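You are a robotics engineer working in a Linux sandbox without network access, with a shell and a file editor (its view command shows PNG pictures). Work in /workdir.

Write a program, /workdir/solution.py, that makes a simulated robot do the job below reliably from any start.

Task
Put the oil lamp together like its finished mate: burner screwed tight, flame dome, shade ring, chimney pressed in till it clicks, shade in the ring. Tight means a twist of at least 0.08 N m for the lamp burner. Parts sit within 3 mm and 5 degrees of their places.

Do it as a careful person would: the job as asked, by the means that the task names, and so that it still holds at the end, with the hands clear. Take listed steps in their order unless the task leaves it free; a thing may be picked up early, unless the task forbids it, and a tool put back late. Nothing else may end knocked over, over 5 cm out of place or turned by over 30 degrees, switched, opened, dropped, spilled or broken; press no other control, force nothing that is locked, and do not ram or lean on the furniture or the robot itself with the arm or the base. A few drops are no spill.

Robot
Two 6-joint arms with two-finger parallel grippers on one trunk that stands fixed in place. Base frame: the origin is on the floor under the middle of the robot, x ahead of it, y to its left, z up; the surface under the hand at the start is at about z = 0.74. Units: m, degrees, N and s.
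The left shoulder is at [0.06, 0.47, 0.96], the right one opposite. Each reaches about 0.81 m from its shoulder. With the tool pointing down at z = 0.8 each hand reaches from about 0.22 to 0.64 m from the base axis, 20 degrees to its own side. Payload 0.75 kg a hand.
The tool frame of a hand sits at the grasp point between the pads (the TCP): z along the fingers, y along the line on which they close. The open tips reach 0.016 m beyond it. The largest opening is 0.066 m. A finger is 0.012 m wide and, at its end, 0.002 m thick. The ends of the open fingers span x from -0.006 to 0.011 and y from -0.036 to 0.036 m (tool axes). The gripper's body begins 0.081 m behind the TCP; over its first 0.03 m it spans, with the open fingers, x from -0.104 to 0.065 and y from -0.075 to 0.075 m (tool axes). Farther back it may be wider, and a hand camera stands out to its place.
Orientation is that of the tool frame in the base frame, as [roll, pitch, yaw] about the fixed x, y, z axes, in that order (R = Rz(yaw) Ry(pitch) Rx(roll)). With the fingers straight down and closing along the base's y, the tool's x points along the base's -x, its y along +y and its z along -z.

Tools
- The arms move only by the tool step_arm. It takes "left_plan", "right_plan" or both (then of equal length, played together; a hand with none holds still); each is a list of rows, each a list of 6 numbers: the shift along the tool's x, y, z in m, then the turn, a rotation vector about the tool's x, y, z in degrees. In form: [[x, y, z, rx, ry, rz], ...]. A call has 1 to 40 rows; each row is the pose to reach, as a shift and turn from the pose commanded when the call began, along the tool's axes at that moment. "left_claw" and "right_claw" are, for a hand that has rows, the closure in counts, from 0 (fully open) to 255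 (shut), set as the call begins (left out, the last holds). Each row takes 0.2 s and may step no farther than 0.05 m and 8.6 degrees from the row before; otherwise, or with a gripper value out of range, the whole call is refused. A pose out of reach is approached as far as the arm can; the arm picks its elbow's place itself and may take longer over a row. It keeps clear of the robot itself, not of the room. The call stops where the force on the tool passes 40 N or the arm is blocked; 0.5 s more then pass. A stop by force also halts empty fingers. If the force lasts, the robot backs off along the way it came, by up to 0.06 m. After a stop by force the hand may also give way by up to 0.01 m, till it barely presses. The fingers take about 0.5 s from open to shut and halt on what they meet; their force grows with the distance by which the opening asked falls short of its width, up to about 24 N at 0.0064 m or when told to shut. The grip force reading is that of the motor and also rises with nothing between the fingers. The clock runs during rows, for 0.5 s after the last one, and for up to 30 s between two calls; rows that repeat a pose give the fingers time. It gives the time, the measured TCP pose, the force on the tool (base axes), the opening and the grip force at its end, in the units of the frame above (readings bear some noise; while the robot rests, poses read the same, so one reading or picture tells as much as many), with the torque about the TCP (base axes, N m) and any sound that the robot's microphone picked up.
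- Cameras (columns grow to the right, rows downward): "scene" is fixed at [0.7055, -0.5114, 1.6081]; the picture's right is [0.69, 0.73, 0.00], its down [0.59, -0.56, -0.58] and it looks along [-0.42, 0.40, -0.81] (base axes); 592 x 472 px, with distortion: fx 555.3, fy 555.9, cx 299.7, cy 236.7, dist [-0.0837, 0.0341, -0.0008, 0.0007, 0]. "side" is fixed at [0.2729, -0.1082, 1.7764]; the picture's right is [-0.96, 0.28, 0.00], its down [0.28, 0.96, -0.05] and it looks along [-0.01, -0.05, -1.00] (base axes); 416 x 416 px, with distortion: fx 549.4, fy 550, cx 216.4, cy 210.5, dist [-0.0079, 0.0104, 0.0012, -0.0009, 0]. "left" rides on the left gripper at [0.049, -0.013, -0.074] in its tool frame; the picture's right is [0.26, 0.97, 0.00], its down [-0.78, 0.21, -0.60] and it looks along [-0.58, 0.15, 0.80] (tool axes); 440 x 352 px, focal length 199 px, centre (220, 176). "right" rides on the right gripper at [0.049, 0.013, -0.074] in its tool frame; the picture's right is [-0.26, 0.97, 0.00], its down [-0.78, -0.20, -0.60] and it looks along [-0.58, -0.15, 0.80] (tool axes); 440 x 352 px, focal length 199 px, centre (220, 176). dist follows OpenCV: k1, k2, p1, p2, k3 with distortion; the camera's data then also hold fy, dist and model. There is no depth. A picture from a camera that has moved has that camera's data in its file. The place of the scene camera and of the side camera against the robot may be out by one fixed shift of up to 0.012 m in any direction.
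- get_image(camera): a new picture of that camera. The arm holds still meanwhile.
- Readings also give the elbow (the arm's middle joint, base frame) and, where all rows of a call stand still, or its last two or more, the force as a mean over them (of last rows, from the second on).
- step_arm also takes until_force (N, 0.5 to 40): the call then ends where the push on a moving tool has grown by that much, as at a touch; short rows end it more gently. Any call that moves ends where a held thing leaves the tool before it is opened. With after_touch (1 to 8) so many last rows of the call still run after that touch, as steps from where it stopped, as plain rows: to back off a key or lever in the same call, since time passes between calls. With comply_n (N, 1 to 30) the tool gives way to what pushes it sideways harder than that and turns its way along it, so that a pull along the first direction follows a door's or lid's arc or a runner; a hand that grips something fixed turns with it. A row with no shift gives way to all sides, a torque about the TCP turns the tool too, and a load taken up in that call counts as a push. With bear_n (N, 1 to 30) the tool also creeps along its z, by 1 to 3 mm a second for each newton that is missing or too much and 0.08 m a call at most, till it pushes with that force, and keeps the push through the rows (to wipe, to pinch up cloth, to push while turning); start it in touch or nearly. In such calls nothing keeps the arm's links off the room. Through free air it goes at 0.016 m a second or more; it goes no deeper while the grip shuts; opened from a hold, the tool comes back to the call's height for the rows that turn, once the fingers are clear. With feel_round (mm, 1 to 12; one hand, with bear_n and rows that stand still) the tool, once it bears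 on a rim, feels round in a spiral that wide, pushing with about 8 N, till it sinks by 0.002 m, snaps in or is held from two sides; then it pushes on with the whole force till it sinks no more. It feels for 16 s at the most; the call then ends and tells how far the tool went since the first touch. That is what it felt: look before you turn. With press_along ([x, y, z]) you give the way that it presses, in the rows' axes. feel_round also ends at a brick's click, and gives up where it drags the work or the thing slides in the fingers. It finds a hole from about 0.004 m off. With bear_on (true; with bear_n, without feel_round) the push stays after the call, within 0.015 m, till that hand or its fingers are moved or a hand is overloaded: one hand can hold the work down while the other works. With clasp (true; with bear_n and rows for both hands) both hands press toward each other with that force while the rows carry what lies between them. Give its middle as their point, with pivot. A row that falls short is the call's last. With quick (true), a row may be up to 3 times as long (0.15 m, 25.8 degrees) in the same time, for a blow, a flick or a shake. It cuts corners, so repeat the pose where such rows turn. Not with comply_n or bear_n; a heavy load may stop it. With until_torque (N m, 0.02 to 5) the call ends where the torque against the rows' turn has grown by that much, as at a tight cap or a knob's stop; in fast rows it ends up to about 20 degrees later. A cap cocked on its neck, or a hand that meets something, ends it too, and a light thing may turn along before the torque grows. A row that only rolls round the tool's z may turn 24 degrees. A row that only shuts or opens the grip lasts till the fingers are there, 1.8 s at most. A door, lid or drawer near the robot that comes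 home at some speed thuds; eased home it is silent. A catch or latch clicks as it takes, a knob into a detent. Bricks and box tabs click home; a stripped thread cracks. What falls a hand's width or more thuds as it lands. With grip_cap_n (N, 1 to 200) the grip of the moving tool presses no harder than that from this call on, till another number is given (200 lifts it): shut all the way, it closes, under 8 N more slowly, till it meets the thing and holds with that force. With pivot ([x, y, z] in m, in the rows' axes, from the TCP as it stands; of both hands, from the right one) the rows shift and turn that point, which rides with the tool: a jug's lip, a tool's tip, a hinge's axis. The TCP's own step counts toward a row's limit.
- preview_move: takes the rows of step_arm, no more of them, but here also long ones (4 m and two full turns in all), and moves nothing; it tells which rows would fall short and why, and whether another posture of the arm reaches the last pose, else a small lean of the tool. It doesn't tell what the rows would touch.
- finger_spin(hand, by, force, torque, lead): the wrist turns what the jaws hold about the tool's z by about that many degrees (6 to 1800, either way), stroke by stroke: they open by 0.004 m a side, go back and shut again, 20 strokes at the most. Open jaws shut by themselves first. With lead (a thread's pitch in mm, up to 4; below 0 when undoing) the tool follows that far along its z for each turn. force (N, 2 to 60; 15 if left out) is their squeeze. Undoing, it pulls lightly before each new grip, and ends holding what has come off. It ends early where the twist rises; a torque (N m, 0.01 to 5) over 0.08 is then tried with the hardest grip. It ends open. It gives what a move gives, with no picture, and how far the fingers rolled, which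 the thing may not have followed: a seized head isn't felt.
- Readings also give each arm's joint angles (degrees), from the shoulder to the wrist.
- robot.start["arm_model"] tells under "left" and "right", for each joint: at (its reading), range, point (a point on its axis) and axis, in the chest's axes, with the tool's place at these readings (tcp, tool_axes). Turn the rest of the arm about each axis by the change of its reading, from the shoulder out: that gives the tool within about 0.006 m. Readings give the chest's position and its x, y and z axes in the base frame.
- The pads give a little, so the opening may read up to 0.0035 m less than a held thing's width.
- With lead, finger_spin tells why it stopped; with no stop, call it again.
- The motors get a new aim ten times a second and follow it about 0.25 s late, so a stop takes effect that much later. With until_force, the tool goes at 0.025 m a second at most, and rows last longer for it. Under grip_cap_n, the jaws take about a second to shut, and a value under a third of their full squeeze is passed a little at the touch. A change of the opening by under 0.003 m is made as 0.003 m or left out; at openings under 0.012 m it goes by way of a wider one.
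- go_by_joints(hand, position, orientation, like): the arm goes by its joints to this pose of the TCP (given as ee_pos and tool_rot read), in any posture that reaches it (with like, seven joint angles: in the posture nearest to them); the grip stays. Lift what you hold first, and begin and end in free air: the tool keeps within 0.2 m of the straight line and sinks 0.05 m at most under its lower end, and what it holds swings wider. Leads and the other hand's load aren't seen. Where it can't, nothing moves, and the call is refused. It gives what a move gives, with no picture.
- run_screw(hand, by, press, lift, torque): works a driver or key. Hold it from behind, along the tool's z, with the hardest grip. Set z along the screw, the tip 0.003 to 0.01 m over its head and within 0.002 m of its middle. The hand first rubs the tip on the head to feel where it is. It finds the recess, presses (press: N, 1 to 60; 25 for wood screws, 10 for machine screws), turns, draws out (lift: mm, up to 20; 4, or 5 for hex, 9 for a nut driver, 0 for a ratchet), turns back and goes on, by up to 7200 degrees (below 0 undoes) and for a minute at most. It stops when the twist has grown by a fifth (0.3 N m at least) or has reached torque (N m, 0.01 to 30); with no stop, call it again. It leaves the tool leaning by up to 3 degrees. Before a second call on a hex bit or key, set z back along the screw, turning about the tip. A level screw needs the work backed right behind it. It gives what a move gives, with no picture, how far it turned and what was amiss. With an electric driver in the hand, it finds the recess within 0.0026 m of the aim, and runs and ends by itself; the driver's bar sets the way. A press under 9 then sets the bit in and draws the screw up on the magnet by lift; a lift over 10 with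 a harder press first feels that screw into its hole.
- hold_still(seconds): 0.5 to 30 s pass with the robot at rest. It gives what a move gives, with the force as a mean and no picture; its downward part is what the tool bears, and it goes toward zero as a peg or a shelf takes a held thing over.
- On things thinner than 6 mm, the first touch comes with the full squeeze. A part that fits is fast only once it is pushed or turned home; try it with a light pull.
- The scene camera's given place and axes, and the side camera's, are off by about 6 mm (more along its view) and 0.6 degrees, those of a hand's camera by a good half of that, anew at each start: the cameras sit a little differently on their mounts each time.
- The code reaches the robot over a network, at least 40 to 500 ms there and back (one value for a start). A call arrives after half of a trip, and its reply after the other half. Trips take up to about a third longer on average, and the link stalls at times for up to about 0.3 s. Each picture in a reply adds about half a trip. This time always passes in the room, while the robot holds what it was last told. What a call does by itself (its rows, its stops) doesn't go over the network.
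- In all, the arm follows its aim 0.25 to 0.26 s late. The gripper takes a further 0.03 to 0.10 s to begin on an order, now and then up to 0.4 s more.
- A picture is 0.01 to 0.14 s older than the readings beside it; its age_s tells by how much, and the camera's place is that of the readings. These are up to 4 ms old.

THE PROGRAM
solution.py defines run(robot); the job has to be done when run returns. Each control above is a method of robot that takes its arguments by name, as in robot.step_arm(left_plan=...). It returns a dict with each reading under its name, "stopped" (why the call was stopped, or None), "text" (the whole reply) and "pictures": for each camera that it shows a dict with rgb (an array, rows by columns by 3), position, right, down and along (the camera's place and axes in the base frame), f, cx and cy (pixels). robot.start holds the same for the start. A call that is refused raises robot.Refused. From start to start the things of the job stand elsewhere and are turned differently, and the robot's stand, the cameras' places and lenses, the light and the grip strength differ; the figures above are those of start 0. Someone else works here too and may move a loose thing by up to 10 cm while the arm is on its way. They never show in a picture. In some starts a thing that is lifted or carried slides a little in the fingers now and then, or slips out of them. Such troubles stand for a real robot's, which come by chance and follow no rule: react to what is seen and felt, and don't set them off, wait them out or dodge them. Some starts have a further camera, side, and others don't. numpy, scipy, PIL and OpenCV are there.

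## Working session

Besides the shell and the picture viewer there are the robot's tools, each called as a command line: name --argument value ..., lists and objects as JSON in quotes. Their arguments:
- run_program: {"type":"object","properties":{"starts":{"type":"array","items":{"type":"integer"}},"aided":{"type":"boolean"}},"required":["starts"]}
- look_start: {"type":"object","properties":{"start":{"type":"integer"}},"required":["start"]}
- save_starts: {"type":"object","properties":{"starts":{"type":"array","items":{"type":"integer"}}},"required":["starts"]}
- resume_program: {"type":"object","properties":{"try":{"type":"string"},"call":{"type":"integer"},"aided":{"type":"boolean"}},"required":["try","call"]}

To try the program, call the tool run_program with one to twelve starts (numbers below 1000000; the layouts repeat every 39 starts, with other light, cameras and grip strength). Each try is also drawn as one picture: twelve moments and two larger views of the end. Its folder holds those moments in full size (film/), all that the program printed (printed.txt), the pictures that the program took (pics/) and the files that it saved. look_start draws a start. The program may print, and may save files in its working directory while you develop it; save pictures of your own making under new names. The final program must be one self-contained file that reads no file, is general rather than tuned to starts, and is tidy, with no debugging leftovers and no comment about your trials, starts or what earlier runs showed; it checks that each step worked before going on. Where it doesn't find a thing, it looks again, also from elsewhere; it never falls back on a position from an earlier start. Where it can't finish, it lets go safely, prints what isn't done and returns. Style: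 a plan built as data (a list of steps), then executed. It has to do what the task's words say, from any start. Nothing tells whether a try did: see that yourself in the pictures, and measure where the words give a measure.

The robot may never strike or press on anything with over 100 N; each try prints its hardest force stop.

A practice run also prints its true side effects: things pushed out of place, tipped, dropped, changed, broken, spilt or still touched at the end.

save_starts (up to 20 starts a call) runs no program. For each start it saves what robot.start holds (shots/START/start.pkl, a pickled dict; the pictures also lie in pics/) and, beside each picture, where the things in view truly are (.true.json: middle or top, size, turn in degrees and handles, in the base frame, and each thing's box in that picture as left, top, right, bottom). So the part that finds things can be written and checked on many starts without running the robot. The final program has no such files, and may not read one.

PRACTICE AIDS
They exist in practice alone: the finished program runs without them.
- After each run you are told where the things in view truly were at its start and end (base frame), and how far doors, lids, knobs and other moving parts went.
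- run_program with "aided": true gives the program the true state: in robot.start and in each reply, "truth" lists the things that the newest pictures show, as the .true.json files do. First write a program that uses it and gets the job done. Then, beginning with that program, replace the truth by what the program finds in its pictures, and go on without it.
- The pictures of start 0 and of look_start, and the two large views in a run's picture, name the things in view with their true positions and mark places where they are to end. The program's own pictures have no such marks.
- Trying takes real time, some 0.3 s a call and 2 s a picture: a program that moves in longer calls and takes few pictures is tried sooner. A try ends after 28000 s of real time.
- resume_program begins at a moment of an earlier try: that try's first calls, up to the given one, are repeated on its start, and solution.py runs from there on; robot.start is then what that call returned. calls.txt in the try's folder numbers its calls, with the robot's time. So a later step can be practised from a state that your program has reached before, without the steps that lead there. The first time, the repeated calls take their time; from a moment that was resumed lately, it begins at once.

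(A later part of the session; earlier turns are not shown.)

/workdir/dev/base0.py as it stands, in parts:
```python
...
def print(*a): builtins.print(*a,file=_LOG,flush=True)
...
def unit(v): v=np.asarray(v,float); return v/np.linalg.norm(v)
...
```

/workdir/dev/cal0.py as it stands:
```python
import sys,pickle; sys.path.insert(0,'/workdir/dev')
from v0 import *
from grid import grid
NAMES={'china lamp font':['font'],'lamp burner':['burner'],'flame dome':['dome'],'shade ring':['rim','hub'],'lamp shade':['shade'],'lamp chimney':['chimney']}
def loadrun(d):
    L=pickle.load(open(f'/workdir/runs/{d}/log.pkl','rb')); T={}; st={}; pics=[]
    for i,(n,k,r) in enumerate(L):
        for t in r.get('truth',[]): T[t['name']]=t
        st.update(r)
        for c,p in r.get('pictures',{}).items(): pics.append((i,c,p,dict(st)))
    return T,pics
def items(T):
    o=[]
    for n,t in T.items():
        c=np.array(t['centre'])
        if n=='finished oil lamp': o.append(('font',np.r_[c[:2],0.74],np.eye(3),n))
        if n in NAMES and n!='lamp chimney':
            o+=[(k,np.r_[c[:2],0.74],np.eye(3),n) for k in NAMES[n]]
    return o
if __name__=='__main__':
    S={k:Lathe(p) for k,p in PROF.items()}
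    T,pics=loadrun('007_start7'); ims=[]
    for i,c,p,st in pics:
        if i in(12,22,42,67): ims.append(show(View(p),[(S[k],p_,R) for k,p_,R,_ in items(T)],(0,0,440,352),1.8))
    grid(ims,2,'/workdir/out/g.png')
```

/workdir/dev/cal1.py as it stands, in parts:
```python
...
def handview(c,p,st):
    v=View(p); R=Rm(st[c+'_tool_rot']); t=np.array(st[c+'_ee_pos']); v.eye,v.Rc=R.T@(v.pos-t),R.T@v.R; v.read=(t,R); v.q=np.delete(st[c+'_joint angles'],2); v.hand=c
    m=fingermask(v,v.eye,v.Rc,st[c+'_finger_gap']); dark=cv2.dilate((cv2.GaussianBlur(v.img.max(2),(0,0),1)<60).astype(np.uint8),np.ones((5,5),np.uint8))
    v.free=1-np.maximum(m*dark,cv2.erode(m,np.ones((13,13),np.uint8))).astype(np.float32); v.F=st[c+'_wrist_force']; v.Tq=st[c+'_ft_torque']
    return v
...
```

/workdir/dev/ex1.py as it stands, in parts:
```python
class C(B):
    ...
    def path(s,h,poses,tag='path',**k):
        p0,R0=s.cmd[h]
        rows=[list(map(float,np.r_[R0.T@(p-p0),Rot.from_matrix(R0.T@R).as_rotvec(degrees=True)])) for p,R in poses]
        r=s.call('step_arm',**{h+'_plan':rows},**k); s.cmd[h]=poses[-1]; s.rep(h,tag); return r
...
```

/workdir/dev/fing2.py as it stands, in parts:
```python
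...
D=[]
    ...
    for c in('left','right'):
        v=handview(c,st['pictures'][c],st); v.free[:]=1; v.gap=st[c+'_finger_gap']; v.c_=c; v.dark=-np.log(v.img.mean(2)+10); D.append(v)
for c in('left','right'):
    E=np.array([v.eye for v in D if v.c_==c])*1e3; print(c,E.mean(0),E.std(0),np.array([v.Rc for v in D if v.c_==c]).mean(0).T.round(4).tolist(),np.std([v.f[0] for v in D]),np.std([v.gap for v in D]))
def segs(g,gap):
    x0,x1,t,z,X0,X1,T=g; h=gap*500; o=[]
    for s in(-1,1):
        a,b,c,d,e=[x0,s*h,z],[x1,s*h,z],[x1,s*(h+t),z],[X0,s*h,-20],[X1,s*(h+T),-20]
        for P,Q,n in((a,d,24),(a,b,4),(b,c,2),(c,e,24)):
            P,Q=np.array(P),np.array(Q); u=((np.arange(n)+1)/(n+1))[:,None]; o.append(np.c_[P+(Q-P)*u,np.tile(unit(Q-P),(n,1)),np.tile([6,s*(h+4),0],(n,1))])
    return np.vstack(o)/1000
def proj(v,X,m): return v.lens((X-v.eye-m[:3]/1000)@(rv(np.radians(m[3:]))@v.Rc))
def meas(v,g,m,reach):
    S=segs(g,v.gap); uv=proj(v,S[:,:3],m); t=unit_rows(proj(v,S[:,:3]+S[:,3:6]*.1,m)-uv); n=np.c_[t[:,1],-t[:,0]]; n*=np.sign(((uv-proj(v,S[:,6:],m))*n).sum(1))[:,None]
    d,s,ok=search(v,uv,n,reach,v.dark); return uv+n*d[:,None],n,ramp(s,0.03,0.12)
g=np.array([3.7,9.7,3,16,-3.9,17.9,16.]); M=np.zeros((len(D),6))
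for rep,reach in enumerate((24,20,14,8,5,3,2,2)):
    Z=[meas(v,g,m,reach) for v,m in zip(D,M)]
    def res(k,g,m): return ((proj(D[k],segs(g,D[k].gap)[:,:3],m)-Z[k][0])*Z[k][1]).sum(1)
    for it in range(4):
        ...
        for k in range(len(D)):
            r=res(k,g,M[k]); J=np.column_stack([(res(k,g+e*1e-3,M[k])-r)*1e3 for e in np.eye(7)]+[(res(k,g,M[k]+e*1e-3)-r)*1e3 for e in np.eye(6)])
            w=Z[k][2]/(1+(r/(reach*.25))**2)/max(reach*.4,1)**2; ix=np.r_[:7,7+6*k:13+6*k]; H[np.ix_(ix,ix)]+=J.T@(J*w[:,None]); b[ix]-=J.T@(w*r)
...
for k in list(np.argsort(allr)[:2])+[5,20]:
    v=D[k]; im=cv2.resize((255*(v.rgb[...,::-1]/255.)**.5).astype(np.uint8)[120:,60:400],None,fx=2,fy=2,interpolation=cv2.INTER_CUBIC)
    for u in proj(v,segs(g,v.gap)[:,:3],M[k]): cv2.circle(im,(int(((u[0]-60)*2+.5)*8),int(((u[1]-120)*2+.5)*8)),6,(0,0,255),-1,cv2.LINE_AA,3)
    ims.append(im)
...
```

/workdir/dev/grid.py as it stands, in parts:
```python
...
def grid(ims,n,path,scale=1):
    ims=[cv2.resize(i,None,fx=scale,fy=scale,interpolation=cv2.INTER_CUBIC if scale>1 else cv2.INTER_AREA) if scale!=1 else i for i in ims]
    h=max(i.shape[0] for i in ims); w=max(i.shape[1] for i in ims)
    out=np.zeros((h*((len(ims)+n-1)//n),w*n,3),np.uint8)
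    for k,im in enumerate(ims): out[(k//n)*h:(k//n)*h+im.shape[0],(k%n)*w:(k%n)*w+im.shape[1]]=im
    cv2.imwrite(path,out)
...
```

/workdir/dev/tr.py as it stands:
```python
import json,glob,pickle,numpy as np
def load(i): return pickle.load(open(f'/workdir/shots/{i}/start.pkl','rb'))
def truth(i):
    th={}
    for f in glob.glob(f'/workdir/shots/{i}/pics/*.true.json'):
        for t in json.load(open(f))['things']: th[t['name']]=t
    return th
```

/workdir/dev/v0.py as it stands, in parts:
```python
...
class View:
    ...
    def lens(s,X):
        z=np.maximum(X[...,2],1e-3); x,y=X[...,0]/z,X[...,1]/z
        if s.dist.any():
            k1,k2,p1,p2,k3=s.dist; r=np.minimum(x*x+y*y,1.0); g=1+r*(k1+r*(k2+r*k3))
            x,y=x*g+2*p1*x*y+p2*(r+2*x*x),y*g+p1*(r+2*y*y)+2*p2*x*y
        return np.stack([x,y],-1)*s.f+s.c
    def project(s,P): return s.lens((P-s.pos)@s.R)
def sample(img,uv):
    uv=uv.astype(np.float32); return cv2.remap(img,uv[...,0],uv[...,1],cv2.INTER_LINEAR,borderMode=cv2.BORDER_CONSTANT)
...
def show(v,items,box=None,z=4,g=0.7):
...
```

View /workdir/out/g.png

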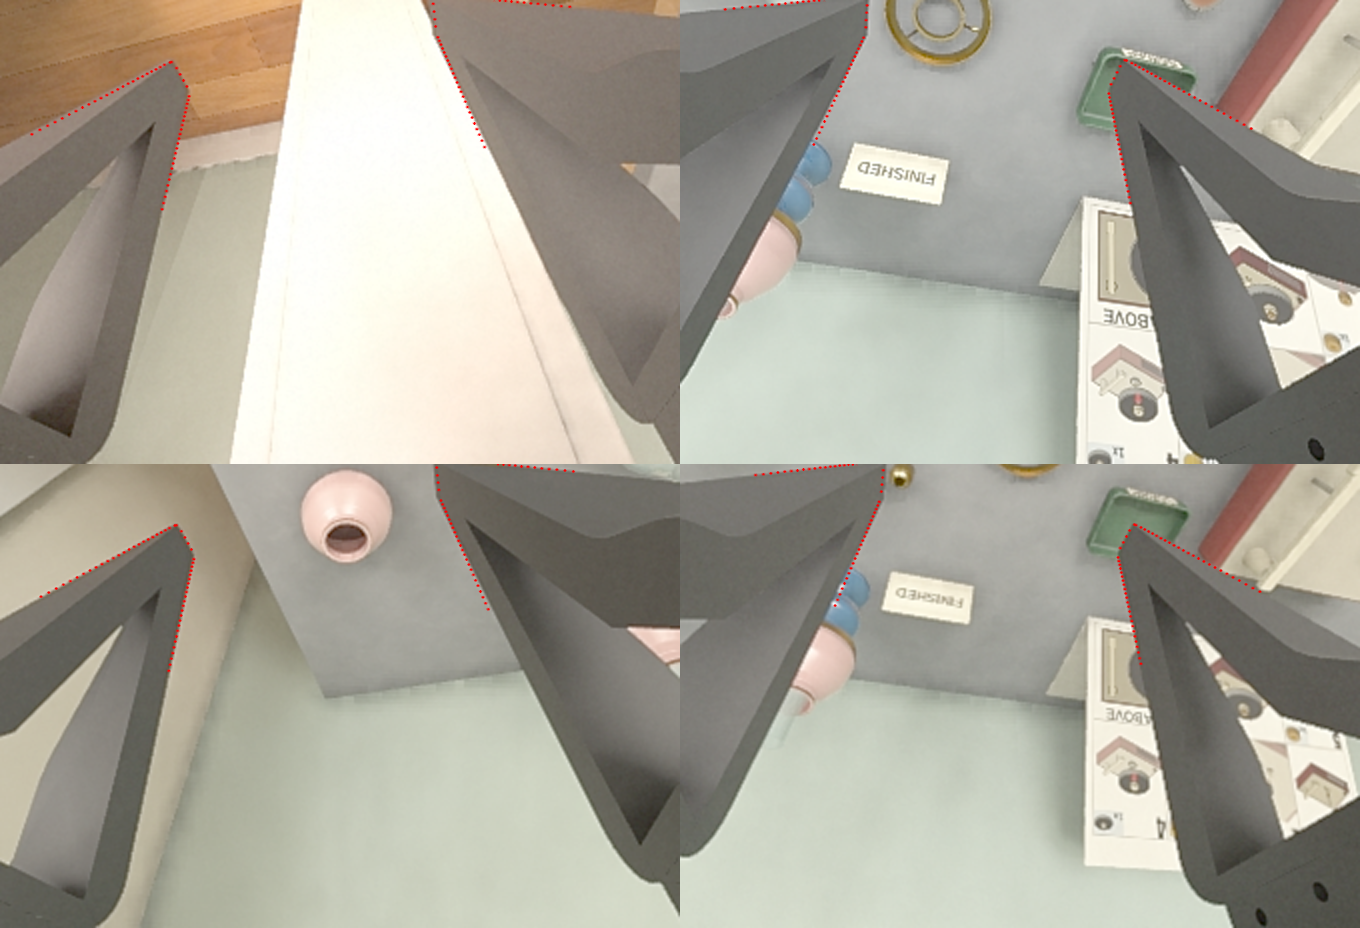

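```bash
cd /workdir/dev; python3 - <<'E'
s=open('fing2.py').read()
a=s.index('def segs'); b=s.index('def proj')
s=s[:a]+'''def segs(g,gap,side):
    x0,x1,t,z,X0,X1,T,Y1=g; h=gap*500; o=[]
    for s in(-1,1):
        a,b,c,d,e=[x0,s*h,z],[x1,s*h,z],[x1,s*(h+t),z],[X0,s*h,-20],[Y1,s*(h+T),-20]
        if s!=side: c,e=b,[X1,s*h,-20]
        for P,Q,n in((a,d,24),(a,b,4),(c,e,24)):
            P,Q=np.array(P),np.array(Q); u=((np.arange(n)+1)/(n+1))[:,None]; o.append(np.c_[P+(Q-P)*u,np.tile(unit(Q-P),(n,1)),np.tile([5,s*(h+1),0],(n,1))])
    return np.vstack(o)/1000
'''+s[b:]
s=s.replace('segs(g,v.gap)','segs(g,v.gap,np.sign(v.eye[1]))').replace('segs(g,D[k].gap)','segs(g,D[k].gap,np.sign(D[k].eye[1]))')
s=s.replace('g=np.array([3.7,9.7,3,16,-3.9,17.9,16.])','g=np.array([0,9,1.5,16,-7,18,13,18.])').replace('7+6*','8+6*').replace('np.eye(7)','np.eye(8)').replace(':7,',':8,').replace('13+6*','14+6*').replace('[7:]','[8:]').replace('[:7]','[:8]').replace(':7]',':8]')
s+='''
for c in(0,1):
    E=np.array([v.eye for v in D[c::2]])*1e3; print([np.polyfit(E[:,k],M[c::2,k],1)[0].round(2) for k in(0,1)])
for run in('007_start7','008_start25'):
    T,pics=loadrun(run); print(np.array([handview(c,p,st).eye for i,c,p,st in pics if c=='right'][:7])*1e3)
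'''
open('fing2.py','w').write(s)
E
python3 fing2.py
```

```text
left [ 48.72 -13.16 -74.15] [0.71 0.93 0.14] [[0.2561, 0.9666, -0.0], [-0.7757, 0.2055, -0.5967], [-0.5768, 0.1529, 0.8025]] 2.842170943040401e-14 6.887488656978153e-05
right [ 48.86  12.85 -73.59] [0.92 0.82 0.16] [[-0.2557, 0.9667, -0.0002], [-0.7758, -0.2053, -0.5966], [-0.5768, -0.1524, 0.8025]] 2.842170943040401e-14 6.887488656978153e-05
24 [-0.38  9.37  0.5  16.   -6.76 20.19 12.85 17.75] [-0.08  0.31  0.22 -0.    0.   -0.01] [2.28 2.04 1.84 0.04 0.03 0.03] 0.45 0.1
20 [-0.53  9.32  0.64 16.   -6.73 20.45 12.69 17.85] [-0.01  0.31  0.21 -0.    0.   -0.01] [2.46 2.16 2.13 0.04 0.03 0.05] 0.57 0.2
14 [-0.55  9.33  0.69 16.   -6.83 20.64 11.2  18.38] [-0.    0.32  0.3  -0.    0.   -0.01] [2.56 2.2  2.58 0.06 0.04 0.07] 0.65 0.27
8 [-0.57  9.41  0.56 16.   -6.93 20.86 11.64 18.23] [-0.    0.32  0.46 -0.    0.   -0.01] [2.64 2.24 3.   0.13 0.06 0.11] 0.74 0.4
5 [-0.53  9.51  0.26 15.99 -6.98 21.02 11.73 18.16] [-0.    0.31  0.52 -0.01  0.   -0.  ] [2.65 2.28 3.16 0.23 0.1  0.17] 0.79 0.47
3 [-0.46  9.62 -0.18 15.99 -7.03 21.11 12.15 17.92] [-0.    0.3   0.46 -0.02  0.    0.01] [2.62 2.33 3.26 0.38 0.15 0.24] 0.84 0.58
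2 [-0.39  9.67 -0.25 15.99 -7.18 21.1  12.47 17.85] [-0.    0.3   0.52 -0.03  0.    0.01] [2.62 2.31 3.26 0.35 0.16 0.24] 0.83 0.53
2 [-0.38  9.67 -0.25 15.99 -7.21 21.1  12.45 17.86] [-0.    0.3   0.52 -0.03  0.    0.01] [2.62 2.3  3.25 0.34 0.16 0.24] 0.83 0.53
[ 0.51  1.26  0.44  0.29  0.04 -0.15] [-0.51 -0.66  0.6  -0.34 -0.04  0.18] [8.73 5.29 8.32 0.57 0.4  0.68] [0.53 0.62 0.65 0.68 0.68 0.7  0.71 0.72 0.73 0.75]
[np.float64(-1.46), np.float64(-0.91)]
[np.float64(-0.61), np.float64(-0.61)]
[[ 49.58  13.14 -73.52]
 [ 49.15  13.43 -74.34]
 [ 49.05  13.34 -73.73]
 [ 49.25  13.61 -73.59]
 [ 48.57  13.59 -73.48]
 [ 49.54  13.77 -73.33]
 [ 48.32  13.57 -72.95]]
[[ 49.57  13.79 -73.52]
 [ 49.39  13.36 -74.81]
 [ 49.35  13.36 -74.99]
 [ 49.36  13.31 -75.01]
 [ 49.36  13.31 -75.01]
 [ 49.32  13.44 -74.9 ]
 [ 49.14  13.33 -74.97]]
```

View /workdir/out/g.png

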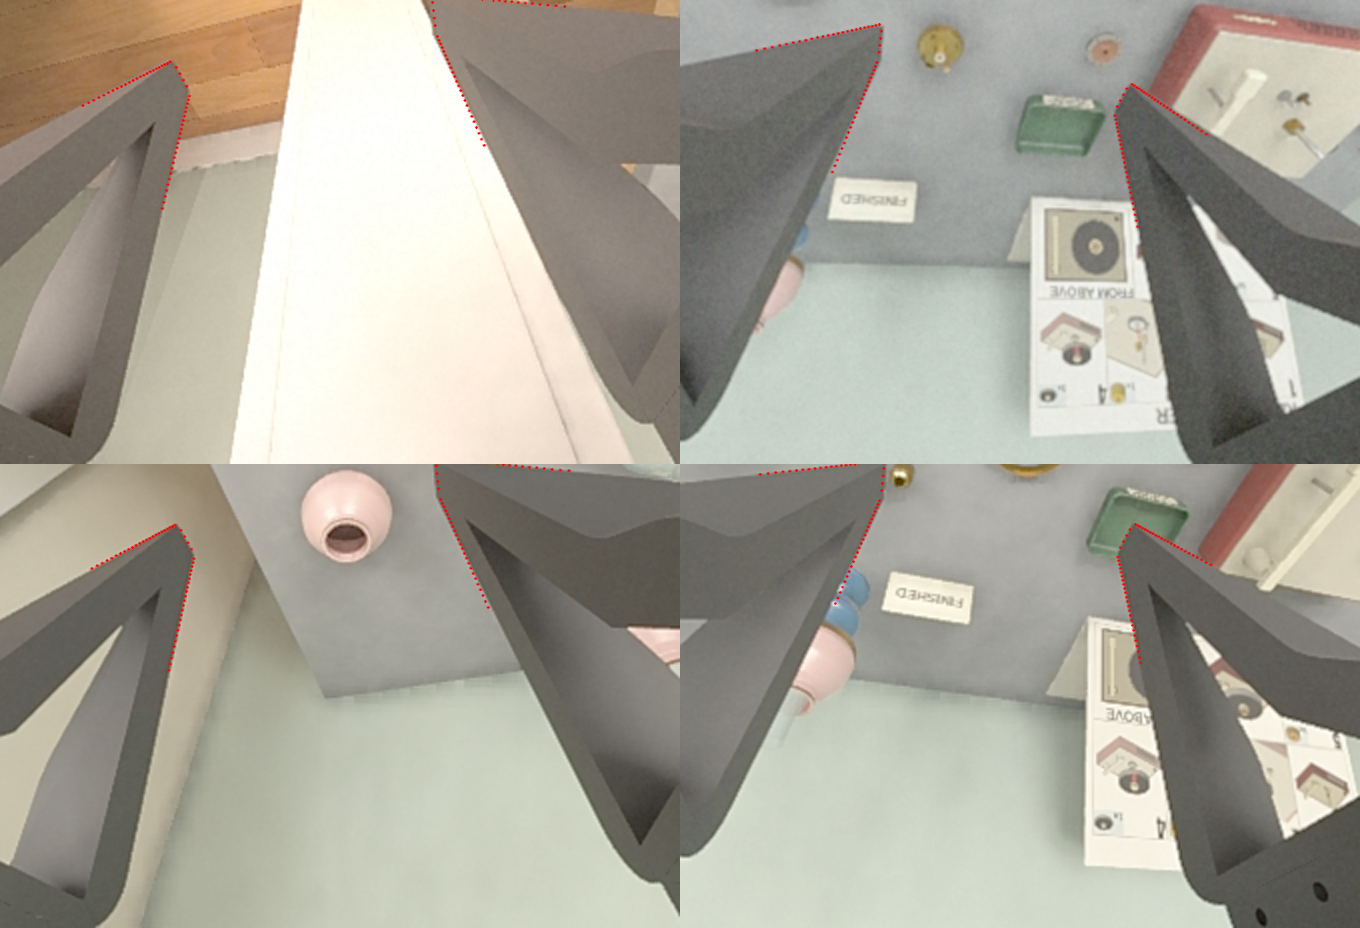

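```bash
cd /workdir/dev; python3 - <<'E'
s=open('fing2.py').read()
s=s.replace("[X0,s*h,-20],[Y1,s*(h+T),-20]","[X0,s*(h+X1),-20],[Y1,s*(h+T),-20]").replace("        if s!=side: c,e=b,[X1,s*h,-20]\n","").replace("-7,18,13,18.]","-7,1,13,18.]")
s=s.replace("v.gap=st[c+'_finger_gap'];","v.gap=0.066; sg=1 if c=='right' else -1; v.eye=np.array([.0488,.013*sg,-.0739]); v.Rc=np.array([[-.2559*sg,.9667,0],[-.7758,-.2054*sg,-.5966],[-.5768,-.1527*sg,.8025]]).T;")
s=s[:s.index('for c in(0,1):')].replace("[120:,60:400]","[90:290,90:350]").replace("u[0]-60","u[0]-90").replace("u[1]-120","u[1]-90")
open('fing2.py','w').write(s)
E
python3 fing2.py | tail -5
```

```text
5 [ -0.76   8.65   3.16  16.   -13.38   3.41  17.63  16.28] [-0.    0.2   0.39 -0.    0.   -0.01] [2.75 2.1  3.33 0.08 0.06 0.14] 0.94 0.68
3 [ -0.76   8.78   2.8   15.99 -13.4    3.41  17.57  16.31] [-0.    0.2   0.41  0.    0.   -0.01] [2.76 2.09 3.41 0.1  0.09 0.17] 0.95 0.65
2 [ -0.76   8.83   2.66  15.99 -13.39   3.4   17.55  16.31] [-0.    0.2   0.42  0.    0.   -0.01] [2.76 2.09 3.42 0.1  0.1  0.18] 0.95 0.64
2 [ -0.76   8.82   2.67  15.99 -13.38   3.4   17.54  16.32] [-0.    0.2   0.42  0.    0.   -0.01] [2.76 2.09 3.42 0.1  0.1  0.18] 0.95 0.64
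[ 0.49  0.44  0.13  0.02  0.01 -0.04] [-0.49 -0.04  0.71 -0.01 -0.01  0.02] [8.16 5.35 8.76 0.32 0.3  0.51] [0.64 0.77 0.84 0.85 0.87 0.88 0.88 0.88 0.89 0.89]
```

View /workdir/out/g.png

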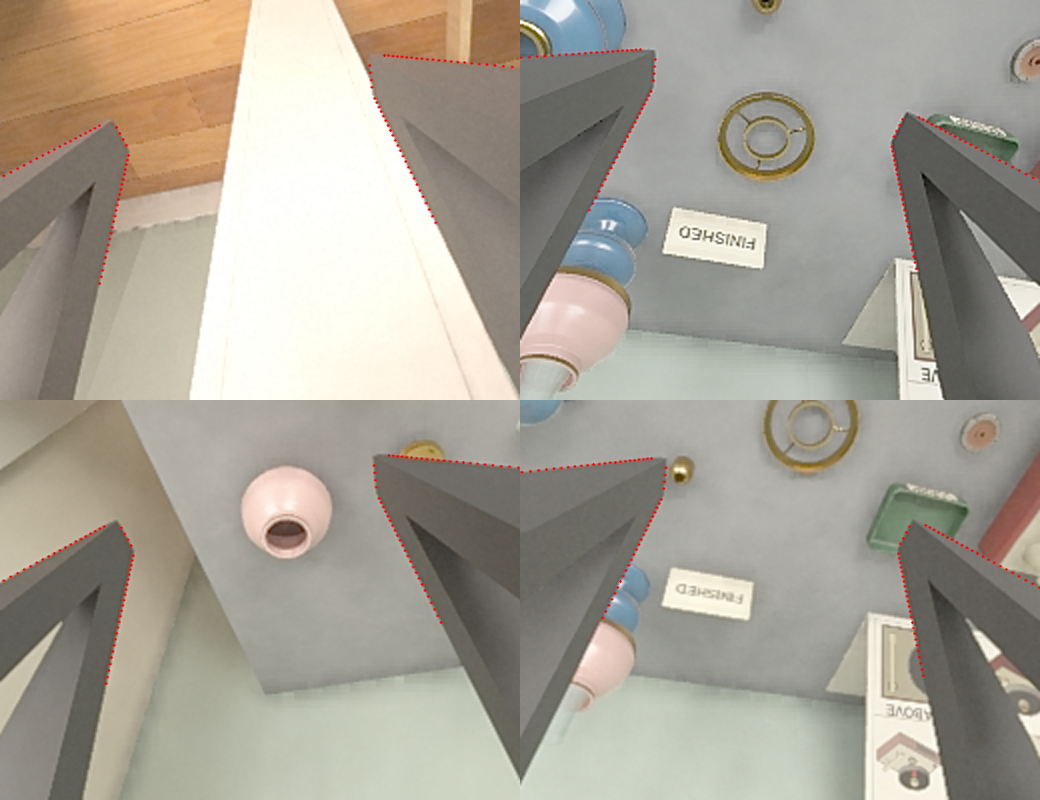

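```bash
cd /workdir/dev; cat > /tmp/a.py <<'E'
import sys; sys.path.insert(0,'/workdir/dev')
from cal1 import *
import tr
np.set_printoptions(linewidth=200,suppress=True,precision=2)
out=pickle.load(open('/workdir/out/cams2.pkl','rb'))
best=[]
for o in out:
    v=o[2]; T,_=loadrun(o[0]) if not best or best[-1][1]!=o[0] else (T,0)
    t=T['lamp chimney']; c=(np.array(t['centre'])-v.pos)@v.R; uv=v.lens(c)
    best.append((np.linalg.norm(c) if c[2]>0 and 40<uv[0]<400 and 40<uv[1]<310 and v.free[int(uv[1]),int(uv[0])] else 9,o[0],o[1],uv,v,t))
ims=[]
for d,run,i,uv,v,t in sorted(best,key=lambda t:t[0])[:4]:
    print(round(d,3),run,i,t); r=0.075*199/d
    ims.append(cv2.resize(show(v,[],(uv[0]-r,uv[1]-r,uv[0]+r,uv[1]+r),4,1),(400,400)))
for i,c in ((0,'scene'),(3,'side'),(11,'scene'),(20,'scene')):
    v=View(tr.load(i)['pictures'][c]); t=tr.truth(i)['lamp chimney']; uv=v.project(np.array(t['centre'])); r=45
    ims.append(cv2.resize(show(v,[],(uv[0]-r,uv[1]-r,uv[0]+r,uv[1]+r),4,1),(400,400)))
grid(ims,4,'/workdir/out/g.png')
R=[]
for i in range(40):
  for c in('scene','side'):
    v=View(tr.load(i)['pictures'][c]); t=tr.truth(i).get('lamp chimney')
    if t is None: continue
    L=np.log(cv2.GaussianBlur(v.img,(0,0),1.2)+4); F=np.dstack([L[...,0]-L[...,1],L[...,1]-L[...,2],L.mean(2)])
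    g=np.stack(np.meshgrid(np.linspace(.25,.65,40),np.linspace(-.45,.2,40),[.74]),-1)[:,:,0]; tb=np.median(sample(F,v.project(g)).reshape(-1,3),0)
    uv=v.project(np.array(t['centre'])).astype(int); P=F[max(uv[1]-8,0):uv[1]+9,max(uv[0]-8,0):uv[0]+9].reshape(-1,3)-tb
    if len(P): R.append(np.r_[tb,np.median(P[P[:,2]>=np.percentile(P[:,2],50)],0)])
R=np.array(R); print(np.percentile(R,[0,10,25,50,75,90,100],axis=0).round(3).tolist())
E
python3 /tmp/a.py
```

```text
0.165 003_start0 38 {'name': 'lamp chimney', 'centre': [0.278, -0.407, 0.76], 'size': [0.043, 0.043, 0.108], 'yaw': 40.0, 'tilt': 97, 'foot_top_z': [0.732, 0.788]}
0.231 008_start25 64 {'name': 'lamp chimney', 'centre': [0.273, -0.09, 0.76], 'size': [0.043, 0.043, 0.108], 'yaw': 110.0, 'tilt': 97, 'foot_top_z': [0.73, 0.789]}
0.248 008_start25 73 {'name': 'lamp chimney', 'centre': [0.273, -0.09, 0.76], 'size': [0.043, 0.043, 0.108], 'yaw': 110.0, 'tilt': 97, 'foot_top_z': [0.73, 0.789]}
0.3 008_start27 54 {'name': 'lamp chimney', 'centre': [0.391, 0.009, 0.76], 'size': [0.043, 0.043, 0.108], 'yaw': 100.0, 'tilt': 97, 'foot_top_z': [0.728, 0.791]}
[[-0.112, 0.007, 4.437, -0.105, 0.001, -0.68], [-0.024, 0.03, 4.67, -0.08, 0.011, 0.103], [-0.01, 0.05, 4.723, -0.071, 0.018, 0.191], [0.009, 0.067, 4.772, -0.063, 0.026, 0.265], [0.024, 0.081, 4.831, -0.054, 0.036, 0.367], [0.04, 0.09, 4.874, -0.048, 0.044, 0.444], [0.089, 0.116, 4.929, 0.018, 0.067, 0.538]]
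```

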